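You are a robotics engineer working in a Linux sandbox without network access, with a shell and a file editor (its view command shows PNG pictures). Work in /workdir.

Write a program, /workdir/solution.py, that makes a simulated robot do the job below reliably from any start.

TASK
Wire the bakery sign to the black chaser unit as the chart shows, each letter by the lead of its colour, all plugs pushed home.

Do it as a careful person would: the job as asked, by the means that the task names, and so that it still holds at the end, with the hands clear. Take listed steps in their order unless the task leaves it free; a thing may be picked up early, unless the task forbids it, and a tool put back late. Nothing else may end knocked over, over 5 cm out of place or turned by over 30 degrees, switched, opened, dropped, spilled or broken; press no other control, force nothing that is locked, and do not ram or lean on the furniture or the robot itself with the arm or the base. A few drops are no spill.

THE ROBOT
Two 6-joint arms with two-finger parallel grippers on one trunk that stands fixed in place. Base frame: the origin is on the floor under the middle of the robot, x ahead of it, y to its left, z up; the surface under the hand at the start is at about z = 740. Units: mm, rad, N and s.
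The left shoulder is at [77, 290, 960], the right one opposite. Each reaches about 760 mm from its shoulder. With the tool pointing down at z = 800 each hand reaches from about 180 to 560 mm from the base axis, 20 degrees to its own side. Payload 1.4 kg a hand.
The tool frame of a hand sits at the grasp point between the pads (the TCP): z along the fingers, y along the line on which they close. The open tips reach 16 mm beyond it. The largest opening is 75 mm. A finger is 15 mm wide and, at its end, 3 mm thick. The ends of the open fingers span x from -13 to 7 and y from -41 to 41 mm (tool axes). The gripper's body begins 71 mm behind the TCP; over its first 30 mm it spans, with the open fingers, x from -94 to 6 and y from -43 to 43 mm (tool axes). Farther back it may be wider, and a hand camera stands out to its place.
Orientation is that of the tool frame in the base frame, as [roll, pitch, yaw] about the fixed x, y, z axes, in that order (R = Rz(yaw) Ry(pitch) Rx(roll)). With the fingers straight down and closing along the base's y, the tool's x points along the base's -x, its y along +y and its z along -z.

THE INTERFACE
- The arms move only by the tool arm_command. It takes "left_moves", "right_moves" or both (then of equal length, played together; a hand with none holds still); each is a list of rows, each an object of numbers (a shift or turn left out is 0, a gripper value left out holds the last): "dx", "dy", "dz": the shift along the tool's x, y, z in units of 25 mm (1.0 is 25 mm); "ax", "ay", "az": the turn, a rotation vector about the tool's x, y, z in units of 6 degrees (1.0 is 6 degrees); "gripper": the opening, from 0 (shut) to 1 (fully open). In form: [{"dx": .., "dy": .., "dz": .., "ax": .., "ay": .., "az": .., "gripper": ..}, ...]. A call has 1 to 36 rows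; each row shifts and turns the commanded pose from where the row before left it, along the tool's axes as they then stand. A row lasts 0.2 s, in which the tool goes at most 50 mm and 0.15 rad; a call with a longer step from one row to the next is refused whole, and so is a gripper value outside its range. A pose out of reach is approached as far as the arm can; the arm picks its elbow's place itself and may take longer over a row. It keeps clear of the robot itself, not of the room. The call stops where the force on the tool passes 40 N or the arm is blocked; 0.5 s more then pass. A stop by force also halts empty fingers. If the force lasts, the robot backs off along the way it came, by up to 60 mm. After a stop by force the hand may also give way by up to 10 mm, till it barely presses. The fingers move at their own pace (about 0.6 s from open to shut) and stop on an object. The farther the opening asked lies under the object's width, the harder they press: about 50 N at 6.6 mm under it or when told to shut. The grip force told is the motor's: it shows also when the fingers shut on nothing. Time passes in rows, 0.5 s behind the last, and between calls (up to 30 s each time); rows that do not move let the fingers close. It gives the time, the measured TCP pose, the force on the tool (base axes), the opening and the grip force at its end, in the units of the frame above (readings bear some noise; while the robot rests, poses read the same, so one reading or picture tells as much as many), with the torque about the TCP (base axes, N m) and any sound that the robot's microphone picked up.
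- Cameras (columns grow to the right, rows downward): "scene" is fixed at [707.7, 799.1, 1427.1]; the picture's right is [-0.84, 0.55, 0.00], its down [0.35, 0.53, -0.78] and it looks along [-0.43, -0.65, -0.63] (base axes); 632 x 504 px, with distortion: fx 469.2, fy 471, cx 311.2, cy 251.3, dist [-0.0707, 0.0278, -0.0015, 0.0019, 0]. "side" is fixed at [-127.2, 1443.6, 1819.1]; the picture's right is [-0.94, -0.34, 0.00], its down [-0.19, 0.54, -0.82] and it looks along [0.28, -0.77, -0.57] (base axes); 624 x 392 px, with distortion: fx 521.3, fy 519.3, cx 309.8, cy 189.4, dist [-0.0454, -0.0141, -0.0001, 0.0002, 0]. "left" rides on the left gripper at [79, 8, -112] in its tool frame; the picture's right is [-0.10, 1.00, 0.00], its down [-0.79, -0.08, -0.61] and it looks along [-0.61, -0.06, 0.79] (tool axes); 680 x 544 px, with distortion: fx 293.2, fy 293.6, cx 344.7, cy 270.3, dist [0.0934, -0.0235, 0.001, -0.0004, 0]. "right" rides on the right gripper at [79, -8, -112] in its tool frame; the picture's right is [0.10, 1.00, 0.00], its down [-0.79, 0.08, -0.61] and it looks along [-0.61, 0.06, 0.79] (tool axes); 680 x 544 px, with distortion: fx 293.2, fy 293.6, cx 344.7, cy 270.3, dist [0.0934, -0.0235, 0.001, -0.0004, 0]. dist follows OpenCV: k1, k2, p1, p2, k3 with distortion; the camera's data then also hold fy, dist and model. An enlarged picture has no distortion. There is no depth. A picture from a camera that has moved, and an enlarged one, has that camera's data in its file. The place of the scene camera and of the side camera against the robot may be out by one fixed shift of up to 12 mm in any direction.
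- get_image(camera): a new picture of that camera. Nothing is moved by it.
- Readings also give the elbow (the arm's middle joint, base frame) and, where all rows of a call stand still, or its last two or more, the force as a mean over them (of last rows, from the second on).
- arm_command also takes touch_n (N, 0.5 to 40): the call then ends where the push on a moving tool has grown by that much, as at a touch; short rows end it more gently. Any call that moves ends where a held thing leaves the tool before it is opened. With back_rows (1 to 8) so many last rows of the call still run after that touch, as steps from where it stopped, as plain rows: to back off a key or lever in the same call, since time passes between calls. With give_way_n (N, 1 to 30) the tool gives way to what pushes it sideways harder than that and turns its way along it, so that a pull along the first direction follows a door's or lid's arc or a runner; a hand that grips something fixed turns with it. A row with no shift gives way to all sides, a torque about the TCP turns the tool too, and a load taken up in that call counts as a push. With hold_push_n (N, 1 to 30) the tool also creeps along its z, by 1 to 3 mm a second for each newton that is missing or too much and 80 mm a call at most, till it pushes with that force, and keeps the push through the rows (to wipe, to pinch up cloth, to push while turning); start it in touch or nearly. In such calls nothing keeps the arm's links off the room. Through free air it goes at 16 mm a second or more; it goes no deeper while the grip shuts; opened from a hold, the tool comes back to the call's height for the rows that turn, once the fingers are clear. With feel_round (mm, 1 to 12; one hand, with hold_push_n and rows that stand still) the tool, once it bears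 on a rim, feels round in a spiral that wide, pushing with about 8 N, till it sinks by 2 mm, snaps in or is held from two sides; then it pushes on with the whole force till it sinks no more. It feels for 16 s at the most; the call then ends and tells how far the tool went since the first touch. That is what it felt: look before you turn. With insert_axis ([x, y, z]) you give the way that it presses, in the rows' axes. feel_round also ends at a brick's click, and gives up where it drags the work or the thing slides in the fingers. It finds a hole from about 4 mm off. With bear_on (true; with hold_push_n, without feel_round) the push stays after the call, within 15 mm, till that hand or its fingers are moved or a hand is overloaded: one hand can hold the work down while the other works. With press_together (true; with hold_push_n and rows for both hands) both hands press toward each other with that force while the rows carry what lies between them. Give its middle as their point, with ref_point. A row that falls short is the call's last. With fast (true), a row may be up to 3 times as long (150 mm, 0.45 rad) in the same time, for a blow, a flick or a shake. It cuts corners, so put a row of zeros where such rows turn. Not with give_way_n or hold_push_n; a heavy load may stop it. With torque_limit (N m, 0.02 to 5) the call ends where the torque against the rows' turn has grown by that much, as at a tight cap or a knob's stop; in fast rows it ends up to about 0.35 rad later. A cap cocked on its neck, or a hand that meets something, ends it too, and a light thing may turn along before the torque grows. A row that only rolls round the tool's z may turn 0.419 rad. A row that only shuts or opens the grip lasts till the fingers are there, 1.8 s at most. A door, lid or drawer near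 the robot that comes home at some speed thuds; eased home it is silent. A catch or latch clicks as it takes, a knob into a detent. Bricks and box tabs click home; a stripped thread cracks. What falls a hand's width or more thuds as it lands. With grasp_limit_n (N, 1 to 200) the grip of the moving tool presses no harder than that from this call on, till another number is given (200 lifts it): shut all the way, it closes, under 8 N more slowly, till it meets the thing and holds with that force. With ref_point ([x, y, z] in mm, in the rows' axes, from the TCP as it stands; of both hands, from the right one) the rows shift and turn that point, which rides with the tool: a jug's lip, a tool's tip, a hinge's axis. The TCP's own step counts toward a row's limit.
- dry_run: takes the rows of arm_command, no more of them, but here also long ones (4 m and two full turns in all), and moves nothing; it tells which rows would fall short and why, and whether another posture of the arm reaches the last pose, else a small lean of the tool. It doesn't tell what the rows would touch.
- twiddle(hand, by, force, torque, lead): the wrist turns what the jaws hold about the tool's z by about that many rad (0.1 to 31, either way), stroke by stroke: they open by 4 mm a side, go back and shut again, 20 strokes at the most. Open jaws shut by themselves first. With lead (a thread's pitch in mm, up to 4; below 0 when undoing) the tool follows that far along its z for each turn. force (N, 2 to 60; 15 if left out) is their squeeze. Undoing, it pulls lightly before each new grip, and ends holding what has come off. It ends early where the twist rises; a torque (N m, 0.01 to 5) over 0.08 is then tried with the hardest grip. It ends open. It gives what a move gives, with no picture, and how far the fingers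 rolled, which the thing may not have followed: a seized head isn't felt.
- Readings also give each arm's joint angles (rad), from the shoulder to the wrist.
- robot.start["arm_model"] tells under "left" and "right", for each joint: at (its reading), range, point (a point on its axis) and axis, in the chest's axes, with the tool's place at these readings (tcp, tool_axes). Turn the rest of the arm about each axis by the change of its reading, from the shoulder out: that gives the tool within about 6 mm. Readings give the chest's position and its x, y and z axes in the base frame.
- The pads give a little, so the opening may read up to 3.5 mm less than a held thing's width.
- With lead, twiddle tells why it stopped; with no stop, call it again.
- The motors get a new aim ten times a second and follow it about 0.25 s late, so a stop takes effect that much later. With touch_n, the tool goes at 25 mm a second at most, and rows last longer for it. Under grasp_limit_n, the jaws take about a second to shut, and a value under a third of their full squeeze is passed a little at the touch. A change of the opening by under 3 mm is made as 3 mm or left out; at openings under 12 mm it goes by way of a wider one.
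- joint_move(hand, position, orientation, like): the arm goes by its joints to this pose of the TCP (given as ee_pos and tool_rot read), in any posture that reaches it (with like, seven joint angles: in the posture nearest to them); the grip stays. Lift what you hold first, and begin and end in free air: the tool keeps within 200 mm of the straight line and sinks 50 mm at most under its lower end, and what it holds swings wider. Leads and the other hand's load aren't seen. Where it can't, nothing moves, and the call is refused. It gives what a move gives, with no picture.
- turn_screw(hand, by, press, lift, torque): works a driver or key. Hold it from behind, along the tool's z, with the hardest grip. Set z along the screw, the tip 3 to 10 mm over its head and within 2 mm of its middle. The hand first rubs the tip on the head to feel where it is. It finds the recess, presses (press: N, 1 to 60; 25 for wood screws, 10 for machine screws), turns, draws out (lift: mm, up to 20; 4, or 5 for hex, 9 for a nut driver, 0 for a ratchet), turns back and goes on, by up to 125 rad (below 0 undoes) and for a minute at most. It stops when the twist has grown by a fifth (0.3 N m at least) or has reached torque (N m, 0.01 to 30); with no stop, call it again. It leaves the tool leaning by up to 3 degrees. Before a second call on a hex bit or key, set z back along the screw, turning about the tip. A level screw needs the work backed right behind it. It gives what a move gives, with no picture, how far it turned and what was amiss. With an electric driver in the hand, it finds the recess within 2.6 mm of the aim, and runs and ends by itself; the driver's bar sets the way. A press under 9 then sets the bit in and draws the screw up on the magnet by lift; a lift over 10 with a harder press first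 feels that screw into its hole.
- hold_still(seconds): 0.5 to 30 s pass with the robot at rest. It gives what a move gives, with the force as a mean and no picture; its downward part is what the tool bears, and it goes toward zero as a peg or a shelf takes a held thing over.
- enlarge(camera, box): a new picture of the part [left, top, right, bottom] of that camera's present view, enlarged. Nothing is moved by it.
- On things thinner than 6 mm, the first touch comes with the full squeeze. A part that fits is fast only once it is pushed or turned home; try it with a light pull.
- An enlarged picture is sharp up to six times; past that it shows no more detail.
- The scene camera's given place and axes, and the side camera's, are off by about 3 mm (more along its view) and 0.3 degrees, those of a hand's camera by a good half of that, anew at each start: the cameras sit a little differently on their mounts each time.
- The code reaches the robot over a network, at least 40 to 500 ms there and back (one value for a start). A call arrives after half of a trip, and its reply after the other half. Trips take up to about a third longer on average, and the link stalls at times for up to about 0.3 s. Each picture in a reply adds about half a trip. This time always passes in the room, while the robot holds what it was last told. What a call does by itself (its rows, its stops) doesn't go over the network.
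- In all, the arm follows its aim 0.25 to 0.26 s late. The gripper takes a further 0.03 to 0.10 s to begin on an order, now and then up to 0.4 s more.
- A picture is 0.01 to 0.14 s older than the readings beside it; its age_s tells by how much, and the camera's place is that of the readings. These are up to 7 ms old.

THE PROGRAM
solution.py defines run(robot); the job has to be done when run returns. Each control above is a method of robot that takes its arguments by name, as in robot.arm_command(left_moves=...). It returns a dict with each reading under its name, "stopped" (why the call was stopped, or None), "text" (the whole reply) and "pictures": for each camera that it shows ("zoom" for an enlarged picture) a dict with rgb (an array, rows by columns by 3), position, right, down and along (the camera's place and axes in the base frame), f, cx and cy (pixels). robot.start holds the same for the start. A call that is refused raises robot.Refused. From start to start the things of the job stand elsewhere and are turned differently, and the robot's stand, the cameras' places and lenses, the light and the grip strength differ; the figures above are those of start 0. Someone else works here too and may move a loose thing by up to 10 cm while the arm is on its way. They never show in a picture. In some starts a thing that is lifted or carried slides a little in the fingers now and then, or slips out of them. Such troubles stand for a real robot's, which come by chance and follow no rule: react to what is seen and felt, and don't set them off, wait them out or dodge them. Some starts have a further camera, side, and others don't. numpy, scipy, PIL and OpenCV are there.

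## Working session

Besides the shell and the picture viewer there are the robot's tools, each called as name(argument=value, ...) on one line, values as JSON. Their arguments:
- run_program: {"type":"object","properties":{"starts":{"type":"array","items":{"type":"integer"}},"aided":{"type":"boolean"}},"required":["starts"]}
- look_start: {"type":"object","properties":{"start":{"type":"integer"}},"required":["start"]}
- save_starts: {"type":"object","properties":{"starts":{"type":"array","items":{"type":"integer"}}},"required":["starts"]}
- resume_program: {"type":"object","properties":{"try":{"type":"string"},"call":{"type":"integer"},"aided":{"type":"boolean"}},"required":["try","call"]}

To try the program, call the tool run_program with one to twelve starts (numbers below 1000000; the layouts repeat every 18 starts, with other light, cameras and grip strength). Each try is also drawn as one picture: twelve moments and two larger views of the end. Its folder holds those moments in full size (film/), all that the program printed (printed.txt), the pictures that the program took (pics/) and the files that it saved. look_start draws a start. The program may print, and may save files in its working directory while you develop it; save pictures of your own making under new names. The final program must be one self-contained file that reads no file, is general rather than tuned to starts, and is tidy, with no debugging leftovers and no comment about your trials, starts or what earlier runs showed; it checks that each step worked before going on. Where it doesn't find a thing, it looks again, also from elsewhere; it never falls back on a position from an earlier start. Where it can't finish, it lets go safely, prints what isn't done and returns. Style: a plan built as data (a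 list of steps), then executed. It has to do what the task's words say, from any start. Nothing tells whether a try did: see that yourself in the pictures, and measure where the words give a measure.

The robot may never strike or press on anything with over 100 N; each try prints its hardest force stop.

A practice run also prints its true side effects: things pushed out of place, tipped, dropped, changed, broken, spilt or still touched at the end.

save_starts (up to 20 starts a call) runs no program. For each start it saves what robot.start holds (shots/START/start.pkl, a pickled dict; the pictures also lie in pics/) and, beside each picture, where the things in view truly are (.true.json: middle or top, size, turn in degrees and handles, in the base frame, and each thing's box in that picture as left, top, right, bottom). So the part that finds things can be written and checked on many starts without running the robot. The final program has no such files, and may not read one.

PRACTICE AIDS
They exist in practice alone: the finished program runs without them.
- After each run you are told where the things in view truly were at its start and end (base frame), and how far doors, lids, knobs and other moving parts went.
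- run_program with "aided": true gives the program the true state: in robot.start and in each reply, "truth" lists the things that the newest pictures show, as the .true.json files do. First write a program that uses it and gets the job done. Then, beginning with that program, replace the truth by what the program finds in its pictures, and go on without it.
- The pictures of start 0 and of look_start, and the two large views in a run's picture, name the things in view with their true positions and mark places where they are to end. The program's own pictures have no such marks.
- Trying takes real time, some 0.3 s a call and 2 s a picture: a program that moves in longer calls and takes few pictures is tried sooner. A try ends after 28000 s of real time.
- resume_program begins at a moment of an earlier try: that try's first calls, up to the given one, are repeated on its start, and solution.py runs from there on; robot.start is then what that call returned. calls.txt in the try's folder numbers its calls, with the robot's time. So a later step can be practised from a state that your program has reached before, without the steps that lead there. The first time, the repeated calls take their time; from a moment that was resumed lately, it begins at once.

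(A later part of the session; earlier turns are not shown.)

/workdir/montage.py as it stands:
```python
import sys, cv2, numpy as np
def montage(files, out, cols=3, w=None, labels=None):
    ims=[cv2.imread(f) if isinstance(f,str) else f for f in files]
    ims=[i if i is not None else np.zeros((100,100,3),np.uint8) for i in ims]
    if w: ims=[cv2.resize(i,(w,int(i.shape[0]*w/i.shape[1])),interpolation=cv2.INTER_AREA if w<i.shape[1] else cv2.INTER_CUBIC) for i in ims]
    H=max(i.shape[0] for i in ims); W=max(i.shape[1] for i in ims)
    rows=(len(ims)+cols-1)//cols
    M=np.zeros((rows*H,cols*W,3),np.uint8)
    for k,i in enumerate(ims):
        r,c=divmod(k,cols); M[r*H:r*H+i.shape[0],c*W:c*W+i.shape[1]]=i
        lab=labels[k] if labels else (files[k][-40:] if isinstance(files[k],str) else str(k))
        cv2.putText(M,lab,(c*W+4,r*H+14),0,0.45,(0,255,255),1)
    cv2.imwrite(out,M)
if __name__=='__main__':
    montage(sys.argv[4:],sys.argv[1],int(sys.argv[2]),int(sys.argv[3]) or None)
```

```bash
mkdir -p /workdir/src && cd /workdir/src && cat > 10_base.py <<'EOF'
import cv2
import numpy as np
from scipy.spatial.transform import Rotation

X, Y, Z = np.eye(3)
TABLE = 740.0
SIDE = {"left": 1, "right": -1}

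# The rig's frame lies amid the chaser's sockets: x toward the sign, y toward socket 1, z up.
CHASER_TOP = 36.0
SIGN_FACE = 174.4
CHASER_SOCKETS = np.array([[0, 100 - 40 * k, 0] for k in range(6)], float)
SIGN_SOCKETS = np.array([[SIGN_FACE, 205 - 82 * k, -7.2] for k in range(6)], float)
DIGITS = np.array([[-27.57, 100.2, 0], [-27.13, 60.09, 0], [-26.81, 19.44, 0],
                   [-26.88, -20.49, 0], [-26.5, -59.77, 0], [-26.82, -99.43, 0]])
DIGIT_AREAS = np.array([106.5, 126.9, 125.8, 124.5, 138.6, 138.2])
MARKS = np.vstack([DIGITS, CHASER_SOCKETS, SIGN_SOCKETS])


class Trouble(Exception):
    """A step did not come off."""


# ---------------------------------------------------------------- geometry

def unit(v):
    return np.asarray(v, float) / np.linalg.norm(v)


def turn(vector):
    return cv2.Rodrigues(np.asarray(vector, float))[0]


def turn_of(matrix):
    return Rotation.from_matrix(matrix[:3, :3]).as_rotvec()


def frame(position=(0, 0, 0), axes=np.eye(3)):
    pose = np.eye(4)
    pose[:3, :3], pose[:3, 3] = axes, position
    return pose


def inv(pose):
    return frame(-pose[:3, 3] @ pose[:3, :3], pose[:3, :3].T)


def apply(pose, points):
    return np.asarray(points, float) @ pose[:3, :3].T + pose[:3, 3]


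def about(point, spin, shift=(0, 0, 0)):
    """The motion that turns by the vector spin about a point and then shifts."""
    axes = turn(spin)
    return frame(point - axes @ point + shift, axes)


def moved(pose, shift):
    return frame(pose[:3, 3] + shift, pose[:3, :3])


def squared(columns):
    u, _, v = np.linalg.svd(np.array(columns, float).T)
    return u @ v


def hand_pose(position, yaw=0.0, tilt=0.0, roll=0.0):
    """Fingers down, then leant forward by tilt and turned about the vertical by yaw (degrees)."""
    axes = Rotation.from_euler("ZYX", [yaw, -tilt, roll], degrees=True).as_matrix()
    return frame(position, axes @ np.diag([-1.0, 1.0, -1.0]))


def between(a, b, share):
    axes = a[:3, :3] @ turn(share * turn_of(inv(a) @ b))
    return frame(a[:3, 3] + share * (b[:3, 3] - a[:3, 3]), axes)


def apart(a, b):
    """The distance in mm and the angle in degrees between two poses."""
    return np.linalg.norm(a[:3, 3] - b[:3, 3]), np.degrees(np.linalg.norm(turn_of(inv(a) @ b)))


def heading(vector):
    return np.degrees(np.arctan2(vector[1], vector[0]))


def wrapped(degrees):
    return (degrees + 180) % 360 - 180


def disc(radius):
    return cv2.getStructuringElement(cv2.MORPH_ELLIPSE, (2 * int(radius) + 1,) * 2)


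class View:
    """A picture with its camera, whose pose has the axes right, down and along."""

    def __init__(self, picture):
        self.rgb = picture["rgb"]
        self.lens = np.array([[picture["f"], 0, picture["cx"]],
                              [0, picture.get("fy", picture["f"]), picture["cy"]], [0, 0, 1.0]])
        self.dist = np.array(picture.get("dist", np.zeros(5)), float)
        self.told = frame(picture["position"], squared([picture[k] for k in ("right", "down", "along")]))
        self.pose = self.told

    def pixels(self, points, pose=None):
        q = apply(inv(self.pose if pose is None else pose), points)
        depth = np.maximum(q[..., 2], 1e-3)
        x, y = q[..., 0] / depth, q[..., 1] / depth
        r = np.minimum(x * x + y * y, 3.0)
        k1, k2, p1, p2 = self.dist[:4]
        k = 1 + k1 * r + k2 * r * r
        u = x * k + 2 * p1 * x * y + p2 * (r + 2 * x * x)
        v = y * k + p1 * (r + 2 * y * y) + 2 * p2 * x * y
        return np.stack([u * self.lens[0, 0] + self.lens[0, 2], v * self.lens[1, 1] + self.lens[1, 2]], -1)

    def rays(self, pixels):
        flat = cv2.undistortPoints(np.asarray(pixels, float).reshape(-1, 1, 2), self.lens, self.dist).reshape(-1, 2)
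        return np.c_[flat, np.ones(len(flat))] @ self.pose[:3, :3].T

    def shows(self, points, margin=0):
        uv = self.pixels(points)
        return ((uv >= margin) & (uv <= np.array(self.rgb.shape[1::-1]) - 1 - margin)).all(-1)

    def flat(self, middle, across, down, half_width, half_height, step, image=None):
        """The picture drawn on a plane, and the place of each of its pixels."""
        u = np.arange(-half_width, half_width + step / 2, step)
        v = np.arange(-half_height, half_height + step / 2, step)
        places = middle + u[None, :, None] * across + v[:, None, None] * down
        table = np.clip(self.pixels(places), -9, 9999).astype(np.float32)
        drawn = cv2.remap(self.rgb if image is None else image, table, None, cv2.INTER_LINEAR)
        return drawn.astype(np.float32), places

EOF
cat > 20_marks.py <<'EOF'

# ---------------------------------------------------------------- the marks on the chaser and the sign

def blobs(mask, places):
    """The middle, area, width and height of each patch of a mask on a plane."""
    count, _, stats, middles = cv2.connectedComponentsWithStats(mask.astype(np.uint8))
    origin = places[0, 0]
    across, down = places[0, 1] - origin, places[1, 0] - origin
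    step = np.linalg.norm(across)
    return [(origin + across * middles[i, 0] + down * middles[i, 1],
             stats[i, 4] * step ** 2, stats[i, 2] * step, stats[i, 3] * step) for i in range(1, count)]


def find_digits(view, rig, reach):
    step = 0.4 if reach < 50 else 0.6
    image, places = view.flat(apply(rig, DIGITS.mean(0)), rig[:3, 1], rig[:3, 0], 115 + reach, 14 + reach, step)
    grey = image.min(2)
    ground = cv2.morphologyEx(grey, cv2.MORPH_OPEN, disc(4.5 / step))
    peak = cv2.dilate(grey, disc(5 / step))
    mask = (grey > (ground + peak) / 2) & (peak - ground > 60) & (ground < 0.65 * peak)
    return [b for b in blobs(mask, places) if 50 < b[1] < 220 and 7 < b[2] < 24 and 12 < b[3] < 30]


def find_ring(view, place, rig, reach):
    step = 0.15
    image, places = view.flat(place, rig[:3, 1], rig[:3, 0], reach + 5, reach + 5, step)
    k = int(5 / step)
    radius = np.hypot(*np.mgrid[-k:k + 1, -k:k + 1]) * step
    ring = np.exp(-((radius - 3.6) / 0.45) ** 2).astype(np.float32)
    band = ((radius > 2.4) & (radius < 5)).astype(np.float32)
    match = cv2.matchTemplate(image.mean(2), ring, cv2.TM_CCOEFF_NORMED, mask=band)
    match = np.nan_to_num(match, posinf=0, neginf=0)
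    i, j = np.unravel_index(match.argmax(), match.shape)
    inside = 0 < i < len(match) - 1 and 0 < j < len(match) - 1
    return places[i + k, j + k] if inside and 0.55 < match[i, j] <= 1 else None


def find_holes(view, rig, reach):
    step = 0.4
    image, places = view.flat(apply(rig, SIGN_SOCKETS.mean(0)), rig[:3, 1], Z, 215 + reach, 10 + reach, step)
    grey = cv2.GaussianBlur(image.mean(2), (0, 0), 1)
    ground = cv2.morphologyEx(grey, cv2.MORPH_CLOSE, disc(6 / step))
    deepest = cv2.erode(grey, disc(4 / step))
    mask = (grey < (ground + deepest) / 2) & (deepest < 0.72 * ground)
    return [b for b in blobs(mask, places)
            if 15 < b[1] < 50 and 4 < b[2] < 11 and 4 < b[3] < 11 and b[1] > 0.55 * b[2] * b[3]]


def pair_up(found, row, reach):
    """Which patches answer to which marks of a row that may lie up to reach off."""
    best, best_score = [], -1
    places = np.array([b[0] for b in found])
    for place in places:
        for anchor in row:
            shift = place - anchor
            if np.linalg.norm(shift) > reach:
                continue
            gaps = np.linalg.norm(places[None] - (row + shift)[:, None], axis=2)
            allowed = 3 + (0.2 if reach > 50 else 0.1) * np.linalg.norm(row - anchor, axis=1)
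            pairs = [(k, found[gaps[k].argmin()]) for k in range(len(row)) if gaps[k].min() < min(allowed[k], 18)]
            score = len(pairs) - 0.9 * np.linalg.norm(shift) / reach
            if score > best_score:
                best, best_score = pairs, score
    return best


def find_marks(view, rig, reach):
    """The marks that a view shows, as {index in MARKS: pixel}."""
    places, fine, seen = apply(rig, MARKS), reach < 10, {}
    for k, blob in pair_up(find_digits(view, rig, reach), places[:6], reach):
        if not fine or abs(blob[1] / DIGIT_AREAS[k] - 1) < 0.15:
            seen[k] = blob[0]
    for k, blob in pair_up(find_holes(view, rig, reach), places[12:], reach):
        seen[12 + k] = blob[0]
    for k in range(6, 12):
        if fine and view.shows(places[k], 10):
            ring = find_ring(view, places[k], rig, 3)
            if ring is not None:
                seen[k] = ring
    return {k: view.pixels(place) for k, place in seen.items() if view.shows(place, 4)}


def find_rig(view, guess):
    """The rig's rough pose from the chaser's six digits, or None."""
    pairs = pair_up(find_digits(view, guess, 170), apply(guess, DIGITS), 190)
    if len(pairs) < 6:
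        return None
    places = np.array([blob[0] for _, blob in pairs])
    along = places[0] - places[-1]
    if np.abs(np.cross(places - places.mean(0), unit(along))).max() > 3:
        return None
    axes = turn(Z * np.radians(heading(along) - 90))
    return frame(places.mean(0) - axes @ DIGITS.mean(0), axes)


def mark_misses(view, pose, rig, marks):
    """How far the marks lie from where a camera pose puts them, and how that changes with a motion of the camera."""
    places = apply(rig, MARKS[list(marks)])
    at = view.pixels(places, pose)
    steps = np.diag([1e-4] * 3 + [1e-2] * 3)
    slopes = [(view.pixels(places, about(pose[:3, 3], s[:3], s[3:]) @ pose) - at).ravel() / s.max() for s in steps]
    return (np.array(list(marks.values())) - at).ravel(), np.array(slopes).T


def fit_camera(view, start, rig, marks, spread):
    """The camera pose near start that fits the marks, and the marks that agree with it."""
    if not marks:
        return start, marks
    motion, pose = np.zeros(6), start
    for scale in (30, 10, 3, 1, 0.5, 0.5, 0.5):
        miss, slopes = mark_misses(view, pose, rig, marks)
        far = np.repeat(np.linalg.norm(miss.reshape(-1, 2), axis=1), 2)
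        weight = 1 / (1 + (far / scale) ** 2) / 0.25 ** 2
        normal = slopes.T @ (slopes * weight[:, None]) + np.diag(spread ** -2.0)
        motion += np.linalg.solve(normal, slopes.T @ (weight * miss) - motion / spread ** 2)
        pose = about(start[:3, 3], motion[:3], motion[3:]) @ start
    return pose, {k: uv for (k, uv), miss in zip(marks.items(), far[::2]) if miss < 1.2}

EOF
cat > 30_arm.py <<'EOF'

# ---------------------------------------------------------------- an arm, and how its true pose differs from its readings

OFFSET_SPREAD = np.radians([1.3, 0.5, 0.6, 2.0, 2.0, 2.0])
SAG = np.array([0, 0.0008, 0, 0.009, 0.008, 0])
SAG_SPREAD = np.array([0, 0.0005, 0.001, 0.003, 0.005, 0])
PLAY = np.array([0.002] * 3 + [0.5] * 3)
UNKNOWNS = 48


class Arm:
    """One arm's readings and chain. Its errors are six numbers a joint, the joints' sag and the camera's seat."""

    def __init__(self, name, start):
        model = start["arm_model"][name]
        self.name, self.side = name, SIDE[name]
        self.used = [i for i, axis in enumerate(model["axis"]) if np.any(axis)]
        chest = frame(start["chest position"], squared(start["chest axes"]))
        self.rest = np.array(model["at"])[self.used]
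        self.limits = np.array(model["range"])[self.used]
        self.points = apply(chest, np.array(model["point"])[self.used])
        self.axes = np.array([chest[:3, :3] @ unit(model["axis"][i]) for i in self.used])
        self.tool = chest @ frame(model["tcp"], squared(model["tool_axes"]))
        self.base = self.points[0]
        self.errors = np.zeros(UNKNOWNS)
        self.read(start)
        self.eye = inv(self.told) @ View(start["pictures"][name]).told

    def read(self, reply):
        axes = Rotation.from_euler("xyz", reply[self.name + "_tool_rot"]).as_matrix()
        self.told = frame(reply[self.name + "_ee_pos"], axes)
        self.joints = np.array(reply[self.name + "_joint angles"])[self.used]
        self.width = reply[self.name + "_grip_width"]
        self.force = np.array(reply[self.name + "_ft_force"])

    def chain(self, joints):
        """The tool's pose, and each joint's point and axes (the first is the one it turns about)."""
        motion, points, bases = np.eye(4), [], []
        for point, axis, angle in zip(self.points, self.axes, joints - self.rest):
            other = unit(np.cross(axis, X if abs(axis[2]) > 0.7 else Z))
            points.append(apply(motion, point))
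            bases.append(np.array([axis, other, np.cross(axis, other)]) @ motion[:3, :3].T)
            motion = motion @ about(point, axis * angle)
        return motion @ self.tool, np.array(points), np.array(bases)

    def solve(self, target, joints=None, margin=0.0):
        """Joint angles that reach a pose, or None."""
        joints = self.joints if joints is None else joints
        low, high = self.limits[:, 0] + margin, self.limits[:, 1] - margin
        last = np.inf
        for count in range(40):
            tool, points, bases = self.chain(joints)
            miss = np.r_[(target[:3, 3] - tool[:3, 3]) / 200, turn_of(target @ inv(tool))]
            size = np.linalg.norm(miss)
            if size < 2e-3 and count:
                return joints
            if count > 8 and size > 0.98 * last:
                break
            slopes = np.vstack([np.cross(bases[:, 0], tool[:3, 3] - points).T / 200, bases[:, 0].T])
            step = slopes.T @ np.linalg.solve(slopes @ slopes.T + 1e-3 * np.eye(6), miss)
            joints, last = np.clip(joints + step * min(1, 0.5 / (np.abs(step).max() + 1e-9)), low, high), size
        return None

    def error_motions(self, joints):
        """For each joint its point, its usual sag, and what one unit of each unknown does there."""
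        tool, points, bases = self.chain(joints)
        masses = [(1, 1.47, points[1:3].mean(0)), (2, 0.98, points[2:4].mean(0)), (3, 0.47, points[3:5].mean(0)),
                  (4, 0.4, points[5]), (5, 0.8, apply(tool, [-38, 0, -95]))]
        parts = []
        for j, (point, base) in enumerate(zip(points, bases)):
            lever = sum(mass * (place - point) for link, mass, place in masses if link >= j)
            torque = 9.81e-3 * np.cross(lever, -Z) @ base[0]
            built = 1.0 if j < 5 else 0.0
            effect = np.zeros((6, UNKNOWNS))
            effect[:3, 6 * j:6 * j + 3] = base.T * [OFFSET_SPREAD[j], 0.003 * built, 0.003 * built]
            effect[3:, 6 * j + 3:6 * j + 6] = base.T * 0.8 * built
            effect[:3, 36 + j] = base[0] * torque * SAG_SPREAD[j]
            parts.append((point, np.r_[base[0] * torque * SAG[j], 0, 0, 0], effect))
        return parts

    def error(self, parts):
        """The motion that takes the tool from where it is read to where it is."""
        total = np.eye(4)
        for point, usual, effect in parts:
            motion = usual + effect @ self.errors
            total = total @ about(point, motion[:3], motion[3:])
        return total

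    @property
    def seat(self):
        return frame(self.errors[45:] * 1.5, turn(self.errors[42:45] * 0.003))

    @property
    def pose(self):
        return self.error(self.error_motions(self.joints)) @ self.told

    def camera(self, view):
        """The pose of this hand's camera at a view, and how it changes with each unknown."""
        pose = self.error(view.parts) @ view.told @ self.seat
        slopes = np.zeros((6, UNKNOWNS))
        for point, _, effect in view.parts:
            slopes[:3] += effect[:3]
            slopes[3:] += effect[3:] + np.cross(effect[:3].T, pose[:3, 3] - point).T
        slopes[:3, 42:45] = pose[:3, :3] * 0.003
        slopes[3:, 45:] = pose[:3, :3] * 1.5
        return pose, slopes

    def reading_for(self, target, joints=None):
        """What the arm has to read for its tool to be at a pose."""
        there = self.solve(target, joints)
        return inv(self.error(self.error_motions(self.joints if there is None else there))) @ target


def rows_through(poses, step, swing, grip=None):
    """The rows that lead straight from each pose to the next, at most step mm and swing rad at a time."""
    rows = []
    for a, b in zip(poses, poses[1:]):
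        distance, angle = apart(a, b)
        count = max(1, int(np.ceil(max(distance / step, np.radians(angle) / swing))))
        for i in range(count):
            change = inv(between(a, b, i / count)) @ between(a, b, (i + 1) / count)
            values = np.r_[change[:3, 3] / 25, np.degrees(turn_of(change)) / 6]
            rows.append(dict(zip(("dx", "dy", "dz", "ax", "ay", "az"), map(float, values))))
    if grip is not None:
        rows[0]["gripper"] = float(np.clip(grip / 75, 0, 1))
    return rows


class Cell:
    """The robot at its bench: it moves, looks, and keeps the rig's pose and the arms' errors up to date."""

    def __init__(self, robot):
        self.robot = robot
        self.arms = {name: Arm(name, robot.start) for name in SIDE}
        self.rig = None
        self.sightings = []
        self.doubt = np.eye(4 + 2 * UNKNOWNS) * 1.0

    def command(self, arm, rows, **options):
        for i in range(0, len(rows), 36):
            reply = self.robot.arm_command(**{arm.name + "_moves": rows[i:i + 36]}, **options)
            for each in self.arms.values():
                each.read(reply)
            if reply["stopped"]:
                break
        return reply

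    def go(self, arm, *targets, step=30, swing=0.12, grip=None, **options):
        """Moves the tool through poses in one call."""
        poses = [arm.told] + [arm.reading_for(target) for target in targets]
        return self.command(arm, rows_through(poses, step, swing, grip), **options)

    def settle(self, arm, target, within=1.0, degrees=1.0, tries=4, point=(0, 0, 0)):
        """Nudges the tool until a point that rides with it is where the target has it."""
        for _ in range(tries):
            now = arm.pose
            if np.linalg.norm(apply(now, point) - apply(target, point)) < within and apart(now, target)[1] < degrees:
                return True
            self.go(arm, target, step=10)
        return np.linalg.norm(apply(arm.pose, point) - apply(target, point)) < 2 * within

    def grip(self, arm, width, **options):
        self.command(arm, [{"gripper": float(np.clip(width / 75, 0, 1))}, {}], **options)

    def look(self, arm, box=None):
        """A picture by a hand's camera, enlarged to a box if one is given, with the camera's true pose."""
        if box is None:
            view = View(self.robot.get_image(camera=arm.name)["pictures"][arm.name])
        else:
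            view = View(self.robot.enlarge(camera=arm.name, box=[int(v) for v in box])["pictures"]["zoom"])
        view.arm, view.parts = arm, arm.error_motions(arm.joints)
        view.pose = arm.camera(view)[0]
        return view

    def sight(self, view, rough=False):
        """Fits a view to the marks that it shows and learns from them. Gives their number."""
        start = view.arm.camera(view)[0]
        view.pose = start
        if rough:
            view.pose, _ = fit_camera(view, start, self.rig, find_marks(view, self.rig, 19), PLAY * 18)
        marks = find_marks(view, self.rig, 6)
        view.pose, marks = fit_camera(view, start, self.rig, marks, PLAY * (18 if rough else 3))
        view.marks = marks
        if len(marks) >= 4:
            self.sightings.append(view)
            self.calibrate()
            view.pose, _ = fit_camera(view, view.arm.camera(view)[0], self.rig, marks, PLAY * 1.5)
        return len(marks)

    def calibrate(self):
        """Least squares for the rig's pose and both arms' errors over all sightings."""
        first = {name: 4 + UNKNOWNS * i for i, name in enumerate(self.arms)}
        for _ in range(2):
            normal = np.diag(np.r_[1e-4, 1e-4, 4.0, 1.0, np.ones(2 * UNKNOWNS)])
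            pull = -np.r_[0, 0, 4.0 * (self.rig[2, 3] - TABLE - CHASER_TOP), 0,
                          np.concatenate([arm.errors for arm in self.arms.values()])]
            for view in self.sightings:
                pose, by_errors = view.arm.camera(view)
                miss, slopes = mark_misses(view, pose, self.rig, view.marks)
                motion = np.zeros((6, len(pull)))
                motion[3:, :3] = -np.eye(3)
                motion[:, 3] = -np.r_[Z, np.cross(Z, pose[:3, 3] - self.rig[:3, 3])]
                motion[:, first[view.arm.name]:first[view.arm.name] + UNKNOWNS] = by_errors
                weight = np.linalg.inv(0.25 ** 2 * np.eye(len(miss)) + (slopes * PLAY ** 2) @ slopes.T)
                if view is not self.sightings[-1]:
                    weight /= max(1.0, miss @ weight @ miss / (len(miss) + 12))
                normal += motion.T @ (slopes.T @ weight @ slopes) @ motion
                pull += motion.T @ (slopes.T @ weight @ miss)
            self.doubt = np.linalg.inv(normal)
            change = self.doubt @ pull
            self.rig = about(self.rig[:3, 3], Z * change[3], change[:3]) @ self.rig
            for name, arm in self.arms.items():
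                arm.errors = arm.errors + change[first[name]:first[name] + UNKNOWNS]

    def at_rig(self, position, yaw=0.0, tilt=0.0, roll=0.0):
        return self.rig @ hand_pose(position, yaw, tilt, roll)

    def park(self, arm):
        home = hand_pose([270, 360 * arm.side, 980])
        above = moved(arm.pose, Z * max(0.0, 930 - arm.pose[2, 3]))
        self.go(arm, above, home, step=40, grip=75)

    def find_rig(self):
        guess = frame([340, 0, TABLE + CHASER_TOP])
        for name, place in (("left", (290, 20, 985)), ("right", (290, -20, 985)),
                            ("left", (370, 110, 970)), ("right", (370, -110, 970))):
            arm = self.arms[name]
            self.go(arm, hand_pose(place), step=40)
            view = self.look(arm)
            self.rig = find_rig(view, guess)
            if self.rig is not None and self.sight(view, rough=True) >= 8:
                return arm
            self.sightings = []
            self.park(arm)
        raise Trouble("the chaser is not to be seen")

    def tour(self, arm):
        """Shows the rig to a hand's camera from many postures."""
        s = arm.side
        stops = [((-10, 40, 170), 0, 12, 0), ((0, -30, 100), 0, 25, 0), ((20, 0, 90), -45, 35, 0),
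                 ((20, 60, 130), 35, 10, 0), ((0, 150, 150), 0, 10, -22), ((10, 170, 110), -50, 35, 0),
                 ((40, 250, 130), -75, 25, 0), ((0, 300, 190), -35, 10, 0)]
        for count, ((x, y, z), yaw, tilt, roll) in enumerate(stops):
            self.go(arm, self.at_rig([x, s * y, z], s * yaw, tilt, s * roll), step=40)
            self.sight(self.look(arm), rough=count < 5)

EOF
cat > ../dev.py <<'EOF'

# ---- development only
import pickle, time as _time, traceback as _tb
np.set_printoptions(precision=1, suppress=True, linewidth=200)
_LOG = []
def log(*a):
    _LOG.append(' '.join(str(x) for x in a))
class Recorder:
    def __init__(s, robot):
        s._r = robot; s.start = robot.start; s.Refused = robot.Refused; s.calls = []; s.truth = robot.start.get('truth'); s.time = 0; s.pic = 3 + ('side' in robot.start['pictures']) - 1
    def __getattr__(s, name):
        f = getattr(s._r, name)
        def call(**k):
            r = f(**k)
            s.calls.append((name, k, r))
            if r.get('truth') and r.get('pictures'): s.truth = r['truth']
            if 'time' in r: s.time = r['time']
            if r.get('stopped'): log('   [call %d stopped: %s]' % (len(s.calls), r['stopped']))
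            return r
        return call
    def save(s):
        for name, k, r in s.calls:
            for p in (r.get('pictures') or {}).values():
                p['png'] = cv2.imencode('.png', p['rgb'])[1]; p['rgb'] = None
        pickle.dump(dict(start=s.start, calls=s.calls), open('rec.pkl', 'wb'))
        open('log.txt', 'w').write('\n'.join(_LOG) + '\n')
def wrap(fn):
    def run(robot):
        rec = Recorder(robot); globals()['REC'] = rec
        try: fn(rec)
        except Exception:
            log(_tb.format_exc()); print(_tb.format_exc()[-600:])
        finally: rec.save()
    return run
EOF
cd .. && cat > build.sh <<'EOF'
#!/bin/bash
# build.sh [experiment.py]
cd /workdir
cat src/*.py > core.py
if [ -n "$1" ]; then cat core.py dev.py "$1" > solution.py; else cp core.py solution.py; fi
python3 -m py_compile solution.py
EOF
chmod +x build.sh
cat > e1.py <<'EOF'

def main(robot):
    c = Cell(robot)
    for a in c.arms.values(): c.park(a)
    first = c.find_rig()
    for a in [first] + [a for a in c.arms.values() if a is not first]:
        c.tour(a); c.park(a)
        log(a.name, [len(v.marks) for v in c.sightings], c.rig[:3, 3], heading(c.rig[:3, 0]), np.degrees(a.errors[0:36:6]*OFFSET_SPREAD), a.errors[42:])
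    print(c.rig[:3, 3], heading(c.rig[:3, 0]))
    L, R = c.arms['left'], c.arms['right']
    # reach of the chaser's sockets
    c.go(L, c.at_rig([20, 100, 100], -60, 40))
    for x in (270, 340, 400):
        for y in (-60, 20, 120, 220):
            out = []
            for yaw in (0, -30, -45, -60, -75, -90):
                ok = []
                for tilt in (35, 45, 55, 60):
                    t = hand_pose([x, y, 800], yaw, tilt)
                    rows = rows_through([L.told, hand_pose([400, y, 830], yaw, tilt), t], 4000, 4)
                    r = robot.dry_run(left_moves=rows)
                    ok.append('.' if 'row 2' in r['text'] else str(tilt//10))
                    if x == 270 and y == 20 and tilt == 55: log(r['text'])
                out.append(''.join(ok))
            log(x, y, out)
    # the left hand, seen from the side by the right
    c.go(L, hand_pose([400, 150, 930], 0, 0), grip=75)
    c.go(R, hand_pose([400, -100, 1000], 90, 60))
    c.look(R)
    c.go(R, hand_pose([430, -60, 930], 90, 55))
    c.look(R)
    c.go(L, hand_pose([400, 150, 930], -90, 0))
    c.look(R)
    c.go(L, hand_pose([400, 150, 930], -90, 0), grip=0)
    c.look(R); c.look(L); c.look(L, [280, 180, 410, 300])
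    pickle.dump(dict(rig=c.rig, errors={n: a.errors for n, a in c.arms.items()}), open('cal.pkl', 'wb'))
run = wrap(main)
EOF
./build.sh e1.py
```

```text
(no output)
```

run_program(starts=[0], aided=true)

```text
start 0: the program ran to its end; ended at 77 s after 338 calls; force stops 0; side effects: none; picture: runs/004_start0/film.png
truly, at the start (base frame, mm): green jumper lead middle [465.0, -312.0, 743.0]; green barrel plug middle [313.0, -290.0, 746.0], turned -98.0 degrees; green barrel plug middle [616.0, -333.0, 746.0], turned -98.0 degrees; red jumper lead middle [444.0, 435.0, 743.0]; red barrel plug middle [296.0, 472.0, 746.0], turned -104.0 degrees; red barrel plug middle [593.0, 399.0, 746.0], turned -104.0 degrees; yellow jumper lead middle [346.0, -350.0, 743.0]; yellow barrel plug middle [193.0, -341.0, 746.0], turned -93.0 degrees; yellow barrel plug middle [499.0, -359.0, 746.0], turned -93.0 degrees; blue jumper lead middle [483.0, 293.0, 743.0]; blue barrel plug middle [330.0, 286.0, 746.0], turned -87.0 degrees; blue barrel plug middle [636.0, 302.0, 746.0], turned -87.0 degrees; white jumper lead middle [355.0, 350.0, 743.0]; white barrel plug middle [202.0, 345.0, 746.0], turned -88.0 degrees; white barrel plug middle [508.0, 356.0, 746.0], turned -88.0 degrees; orange jumper lead middle [431.0, -240.0, 743.0]
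truly, at the end (base frame, mm): green jumper lead middle [465.0, -312.0, 743.0]; green barrel plug middle [313.0, -290.0, 746.0], turned -98.0 degrees; green barrel plug middle [616.0, -333.0, 746.0], turned -98.0 degrees; red jumper lead middle [444.0, 435.0, 743.0]; red barrel plug middle [296.0, 472.0, 746.0], turned -104.0 degrees; red barrel plug middle [593.0, 399.0, 746.0], turned -104.0 degrees; yellow jumper lead middle [346.0, -350.0, 743.0]; blue jumper lead middle [483.0, 293.0, 743.0]; blue barrel plug middle [330.0, 286.0, 746.0], turned -87.0 degrees; blue barrel plug middle [636.0, 302.0, 746.0], turned -87.0 degrees; white jumper lead middle [355.0, 350.0, 743.0]; white barrel plug middle [202.0, 345.0, 746.0], turned -88.0 degrees; white barrel plug middle [508.0, 356.0, 746.0], turned -88.0 degrees; orange jumper lead middle [431.0, -240.0, 743.0]; orange barrel plug middle [280.0, -213.0, 746.0], turned -100.0 degrees; orange barrel plug middle [582.0, -266.0, 746.0], turned -100.0 degrees
[272.4  45.  775.7] 1.0029073640087636
```

```bash
cd /workdir && cat runs/004_start0/log.txt | cut -c1-330; ls runs/004_start0/pics/*.png | tail -7; python3 montage.py v/a.png 3 0 $(ls runs/004_start0/pics/*.png | tail -6)
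```

```text
left [17, 16, 16, 11, 11, 17, 15, 4, 9] [268.1  41.7 775.9] 0.05619497369370636 [ 0.   0.1  0.1  2.6  0.4 -2.6] [-0.7  0.7  0.3  1.3  0.5  0.4]
right [17, 16, 16, 11, 11, 17, 15, 4, 9, 17, 16, 11, 11, 17, 16, 5, 11] [272.4  45.  775.7] 1.0029073640087636 [ 0.4 -0.   0.1  0.1 -2.2 -0. ] [-1.   0.7  0.4  0.3 -0.1 -0.2]
270 -60 ['....', '....', '....', '3456', '3456', '3456']
left hand would fall short: row 2 (row 2: the arm would meet the robot's body; short by 60.0 mm and 0.0 rad; no clear posture reaches the last pose from here)
left hand would fall short: row 2 (row 2: the arm would meet the robot's body; short by 36.0 mm and 0.0 rad; no clear posture reaches the last pose from here; it does with the tool turned by [-0.262, 0.157, -0.436] rad about the base axes)
left hand would fall short: row 2 (row 2: the arm would meet the robot's body; short by 11.0 mm and 0.0 rad; no clear posture reaches the last pose from here; it does with the tool turned by [-0.105, 0.105, -0.209] rad about the base axes)
every row is in reach
every row is in reach
every row is in reach
270 20 ['....', '....', '...6', '3456', '3456', '3456']
270 120 ['....', '....', '3...', '3456', '3456', '3456']
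270 220 ['....', '....', '3...', '3456', '3456', '3456']
340 -60 ['3456', '3456', '3456', '3456', '3456', '3456']
340 20 ['3456', '3456', '3456', '3456', '3456', '3456']
340 120 ['3456', '3456', '3456', '3456', '3456', '3456']
340 220 ['3456', '3456', '3456', '3456', '3456', '3456']
400 -60 ['3456', '3456', '3456', '3456', '3456', '3456']
400 20 ['3456', '3456', '3456', '3456', '3456', '3456']
400 120 ['3456', '3456', '3456', '3456', '3456', '3456']
400 220 ['3456', '3456', '3456', '3456', '3456', '3456']
runs/004_start0/pics/044_right.png
runs/004_start0/pics/342_right.png
runs/004_start0/pics/344_right.png
runs/004_start0/pics/346_right.png
runs/004_start0/pics/349_right.png
runs/004_start0/pics/350_left.png
runs/004_start0/pics/351_zoom.png
```

View /workdir/v/a.png

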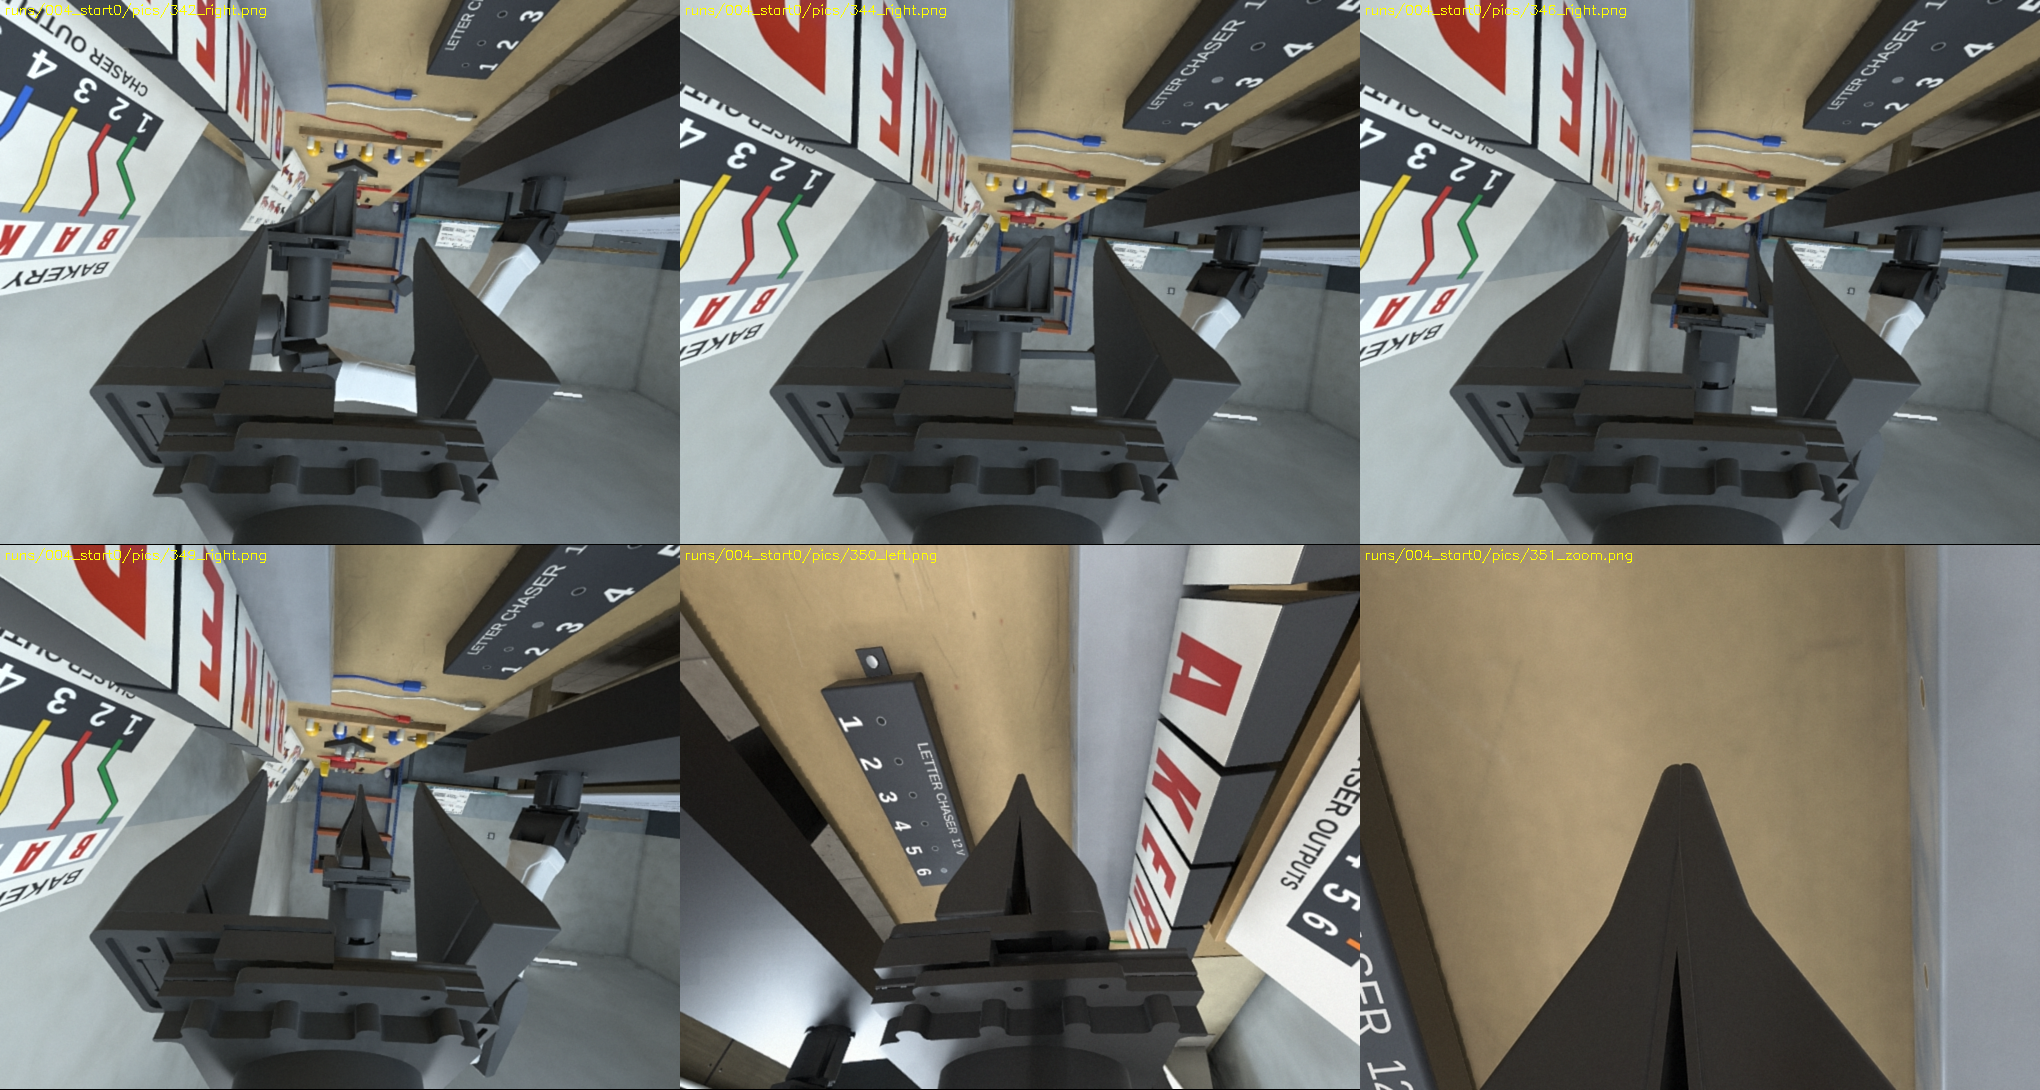

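```bash
cd /workdir && cat > replay.py <<'EOF'
import pickle, cv2, numpy as np, importlib.util, sys
class End(BaseException): pass
class Fake:
    class Refused(Exception): pass
    def __init__(s, folder, stop=None):
        d=pickle.load(open(folder+'/rec.pkl','rb')); s.start=d['start']; s.calls=d['calls']; s.i=0; s.stop=stop
    def __getattr__(s,name):
        def call(**k):
            if s.i>=len(s.calls) or (s.stop and s.i>=s.stop): raise End()
            n,kk,r=s.calls[s.i]; s.i+=1
            if n!=name: print('replay diverged at',s.i,n,name); raise End()
            return unpack(r)
        return call
def unpack(r):
    r=dict(r)
    if r.get('pictures'): r['pictures']={c:dict(p,rgb=cv2.imdecode(p['png'],1)) for c,p in r['pictures'].items()}
    return r
def load(path):
    sp=importlib.util.spec_from_file_location('sol',path); m=importlib.util.module_from_spec(sp); sp.loader.exec_module(m); return m
def views(folder, m, errors=None):
    """All pictures of a run as Views with the arms' state, numbered by call."""
    f=Fake(folder); arms={n:m.Arm(n,f.start) for n in m.SIDE}; out={}
    if errors:
        for n in arms: arms[n].errors=errors[n]
    for i,(n,k,r) in enumerate(f.calls):
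        if 'left_ee_pos' in r:
            for a in arms.values(): a.read(r)
        if r.get('pictures') and k.get('camera') in arms:
            r=unpack(r); v=m.View(list(r['pictures'].values())[0]); a=arms[k['camera']]
            v.arm,v.parts=a,a.error_motions(a.joints); v.pose=a.camera(v)[0]; v.truth=r.get('truth'); v.tools={n:b.pose for n,b in arms.items()}; v.width=a.width; v.zoom=n=='enlarge'
            out[i+1]=v
    return out
def save(name,im): cv2.imwrite(name,np.clip(im,0,255).astype(np.uint8)[...,::-1] if im.ndim==3 else np.clip(im,0,255).astype(np.uint8))
EOF
cat > t1.py <<'EOF'
from replay import *
m=load('core.py'); from core import *
np.set_printoptions(precision=1,suppress=True,linewidth=200)
cal=pickle.load(open('runs/004_start0/cal.pkl','rb')); V=views('runs/004_start0',m,cal['errors']); ks=sorted(V); print(ks)
ims=[]
for k,ax,oy in ((ks[-6],0,-40),(ks[-5],0,-40),(ks[-4],1,-10),(ks[-3],1,-10)):
    v=V[k]; T=v.tools['left']; a=T[:3,ax]
    im,P=v.flat(T[:3,3]+T[:3,2]*-80+(T[:3,1]*oy*0.0 if ax==0 else T[:3,0]*-40),a,T[:3,2],130,120,0.4)
    im=255*(im/255)**0.6
    for g in range(-120,121,20):
        cv2.line(im,(int((g+130)/.4),0),(int((g+130)/.4),600),(0,255,0) if g else (255,0,0),1); cv2.line(im,(0,int((g+120)/.4)),(650,int((g+120)/.4)),(0,255,0) if g!=80 else (255,0,0),1)
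    ims.append(im)
save('v/a.png',np.hstack([ims[0],ims[2],ims[3]]))
# sign face and the table's plugs
v=V[ks[2]]; rig=cal['rig']; ims=[]
v.pose,_=fit_camera(v,v.pose,rig,find_marks(v,rig,6),PLAY*3)
im,P=v.flat(apply(rig,[SIGN_FACE,0,-7.2]),-rig[:3,1],-Z,270,40,0.3); ims.append(im)
g=im[:,700:800].mean(1); print([(round(-(i*0.3-40),1),g[i].round()) for i in list(range(64,76))+list(range(222,238))])
EOF
python3 t1.py
```

```text
[4, 6, 8, 10, 12, 14, 16, 18, 20, 23, 25, 27, 29, 31, 33, 35, 37, 330, 332, 334, 336, 337, 338]
[(20.8, array([101., 103., 106.], dtype=float32)), (20.5, array([100., 103., 106.], dtype=float32)), (20.2, array([ 99., 102., 104.], dtype=float32)), (19.9, array([ 97., 100., 103.], dtype=float32)), (19.6, array([ 95.,  98., 101.], dtype=float32)), (19.3, array([93., 96., 98.], dtype=float32)), (19.0, array([90., 94., 96.], dtype=float32)), (18.7, array([88., 91., 94.], dtype=float32)), (18.4, array([86., 89., 91.], dtype=float32)), (18.1, array([85., 88., 90.], dtype=float32)), (17.8, array([84., 86., 88.], dtype=float32)), (17.5, array([83., 86., 87.], dtype=float32)), (-26.6, array([78., 78., 75.], dtype=float32)), (-26.9, array([80., 78., 75.], dtype=float32)), (-27.2, array([81., 79., 74.], dtype=float32)), (-27.5, array([83., 79., 74.], dtype=float32)), (-27.8, array([85., 80., 73.], dtype=float32)), (-28.1, array([88., 83., 74.], dtype=float32)), (-28.4, array([93., 86., 76.], dtype=float32)), (-28.7, array([98., 90., 78.], dtype=float32)), (-29.0, array([104.,  95.,  81.], dtype=float32)), (-29.3, array([111., 101.,  85.], dtype=float32)), (-29.6, array([118., 107.,  89.], dtype=float32)), (-29.9, array([124., 112.,  92.], dtype=float32)), (-30.2, array([129., 117.,  95.], dtype=float32)), (-30.5, array([133., 120.,  97.], dtype=float32)), (-30.8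, array([136., 122.,  98.], dtype=float32)), (-31.1, array([138., 124.,  98.], dtype=float32))]
```

View /workdir/v/a.png

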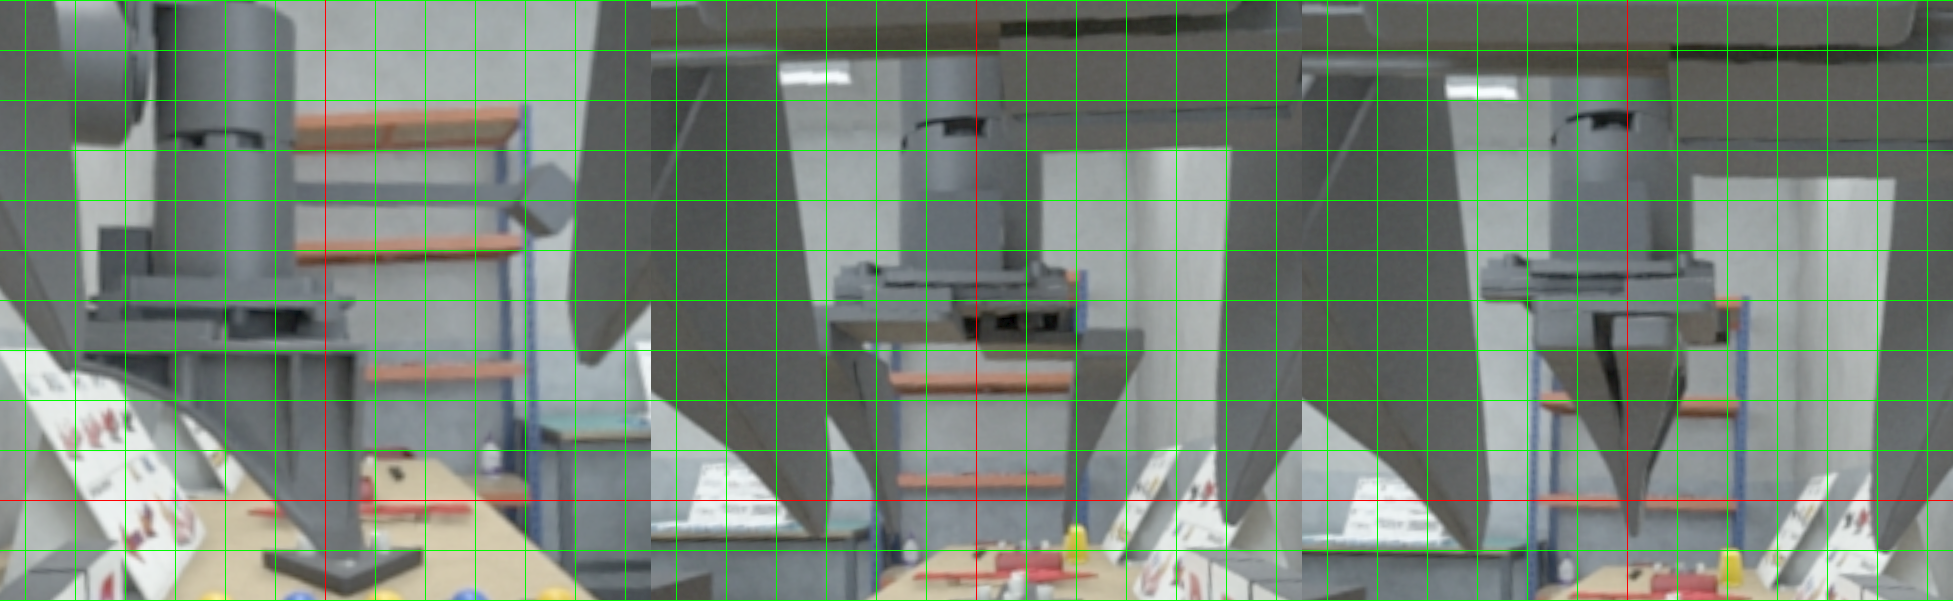

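```bash
cd /workdir && cat > dev.py <<'EOF'

# ---- development only
import pickle, time as _time, traceback as _tb
np.set_printoptions(precision=1, suppress=True, linewidth=200)
_LOG = []
RESUME = None
def log(*a):
    _LOG.append('%4d ' % len(REC.calls) + ' '.join(('%.2f' % x if isinstance(x, float) else str(x)) for x in a))
def _pack(r):
    r = dict(r)
    if r.get('pictures'): r['pictures'] = {c: dict(p, rgb=None, png=cv2.imencode('.png', p['rgb'])[1]) for c, p in r['pictures'].items()}
    return r
def _unpack(r):
    r = dict(r)
    if r.get('pictures'): r['pictures'] = {c: dict(p, rgb=cv2.imdecode(p['png'], 1)) for c, p in r['pictures'].items()}
    return r
class Recorder:
    def __init__(s, robot):
        s._r = robot; s.start = robot.start; s.Refused = robot.Refused; s.calls = []; s.old = []; s.time = 0
        if RESUME:
            d = pickle.load(open('/workdir/runs/%s/rec.pkl' % RESUME[0], 'rb')); s.start = d['start']; s.old = d['calls'][:RESUME[1]]
        s.truth = s.start.get('truth')
    def __getattr__(s, name):
        def call(**k):
            if len(s.calls) < len(s.old):
                n, k, r = s.old[len(s.calls)]
                assert n == name, 'replay diverged at %d: %s, not %s' % (len(s.calls) + 1, name, n)
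                s.calls.append((n, k, r)); r = _unpack(r)
            else:
                r = getattr(s._r, name)(**k)
                s.calls.append((name, k, _pack(r)))
            if r.get('truth') and r.get('pictures'): s.truth = r['truth']
            if 'time' in r: s.time = r['time']
            if r.get('stopped'): log('   [stopped: %s]' % r['stopped'])
            for line in r.get('text', '').split('\n'):
                if 'time' in r and line.split(':')[0] not in ('time', 'chest position', 'chest axes', 'stopped') and not line.startswith(('left_', 'right_')) and 'joints allow' not in line: log('   [%s]' % line[:300])
            return r
        return call
    def save(s):
        pickle.dump(dict(start=s.start, calls=s.calls), open('rec.pkl', 'wb'))
        open('log.txt', 'w').write('\n'.join(_LOG) + '\n')
def wrap(fn):
    def run(robot):
        rec = Recorder(robot); globals()['REC'] = rec
        try: fn(rec)
        except Exception:
            log(_tb.format_exc()); print(_tb.format_exc()[-600:])
        finally: rec.save()
    return run
def true_plugs(colour):
    return sorted([t for t in REC.truth if t['name'] == colour + ' barrel plug'], key=lambda t: t['centre'][0])
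def box_round(view, point, mm):
    uv = view.pixels(point); half = max(57, mm * view.lens[0, 0] / np.linalg.norm(point - view.pose[:3, 3]))
    return [uv[0] - half, uv[1] - half * .8, uv[0] + half, uv[1] + half * .8]
def zoom(c, arm, point, mm):
    v = View(REC.start['pictures'][arm.name]); v.pose = arm.pose @ arm.eye @ arm.seat
    b = np.clip(box_round(v, np.array(point, float), mm), 0, [679, 543, 679, 543])
    return c.look(arm, b)
def aim(arm, eye, at, up=Z):
    """tool pose whose camera is at eye and looks at a point (12 degrees above the fingertips in the picture)"""
    z = unit(np.array(at, float) - eye); x = unit(np.cross(up, z)); y = np.cross(z, x)
    return frame(eye, np.array([x, y, z]).T) @ frame((0, 0, 0), turn(X * -0.35)) @ inv(arm.eye)
def st(arm, tag=''):
    p = arm.pose; e = Rotation.from_matrix(p[:3, :3] @ np.diag([-1., 1, -1])).as_euler('ZYX', degrees=True)
    log(tag, arm.name, p[:3, 3], e * [1, -1, 1], 'F', arm.force, 'w', arm.width)
EOF
cat > e2.py <<'EOF'
RESUME = ('004_start0', 38)
def main(robot):
    c = Cell(robot)
    for a in c.arms.values(): c.park(a)
    first = c.find_rig()
    for a in [first] + [a for a in c.arms.values() if a is not first]:
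        c.tour(a); c.park(a)
    L, R = c.arms['left'], c.arms['right']
    P = np.array([330, 286, 746.5])
    # plug from above and aslant
    for yaw, tilt, off in ((3, -15, (40, 0, 60)), (-70, 10, (0, 0, 50)), (3, 20, (0, 0, 50))):
        c.go(L, hand_pose(P + off, yaw, tilt)); zoom(c, L, P, 35)
    # watcher
    c.go(R, aim(R, np.array([370, -20, 900.]), P)); st(R)
    G = hand_pose(P, 3, -25) @ frame((0, 0, -9)); G = moved(G, [5, 0, 2])
    c.go(L, moved(G, Z * 40), grip=35); c.settle(L, moved(G, Z * 15)); st(L); zoom(c, L, P, 35)
    c.go(L, G, step=8); c.settle(L, G); st(L, 'at grasp'); zoom(c, L, P, 35); zoom(c, R, P + [30, 0, 20], 80)
    c.grip(L, 0); st(L, 'shut'); zoom(c, L, P, 35); zoom(c, R, P, 30)
    c.go(L, moved(G, Z * 80), step=15); st(L, 'lifted'); c.look(L); zoom(c, L, L.pose[:3, 3], 35); c.look(R)
    c.go(L, hand_pose([350, 200, 900], 0, 20), step=15); st(L); zoom(c, L, L.pose[:3, 3], 35); c.look(R)
    robot.get_image(camera='scene')
    c.go(R, aim(R, np.array([370, -60, 860.]), [330, 150, 790])); st(R)
    W = c.at_rig([38.5 + 45, 110, 30], 0, 20)
    c.go(L, W, step=15); c.settle(L, W); st(L, 'before wall'); zoom(c, R, L.pose[:3, 3], 70);  zoom(c, L, L.pose[:3, 3], 35)
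    robot.get_image(camera='scene')
run = wrap(main)
EOF
./build.sh e2.py; sed -n 36,40p runs/004_start0/calls.txt
```

```text
36 43.0 s arm_command
37 43.1 s get_image
38 45.2 s arm_command
39 48.0 s arm_command
40 48.0 s dry_run
```

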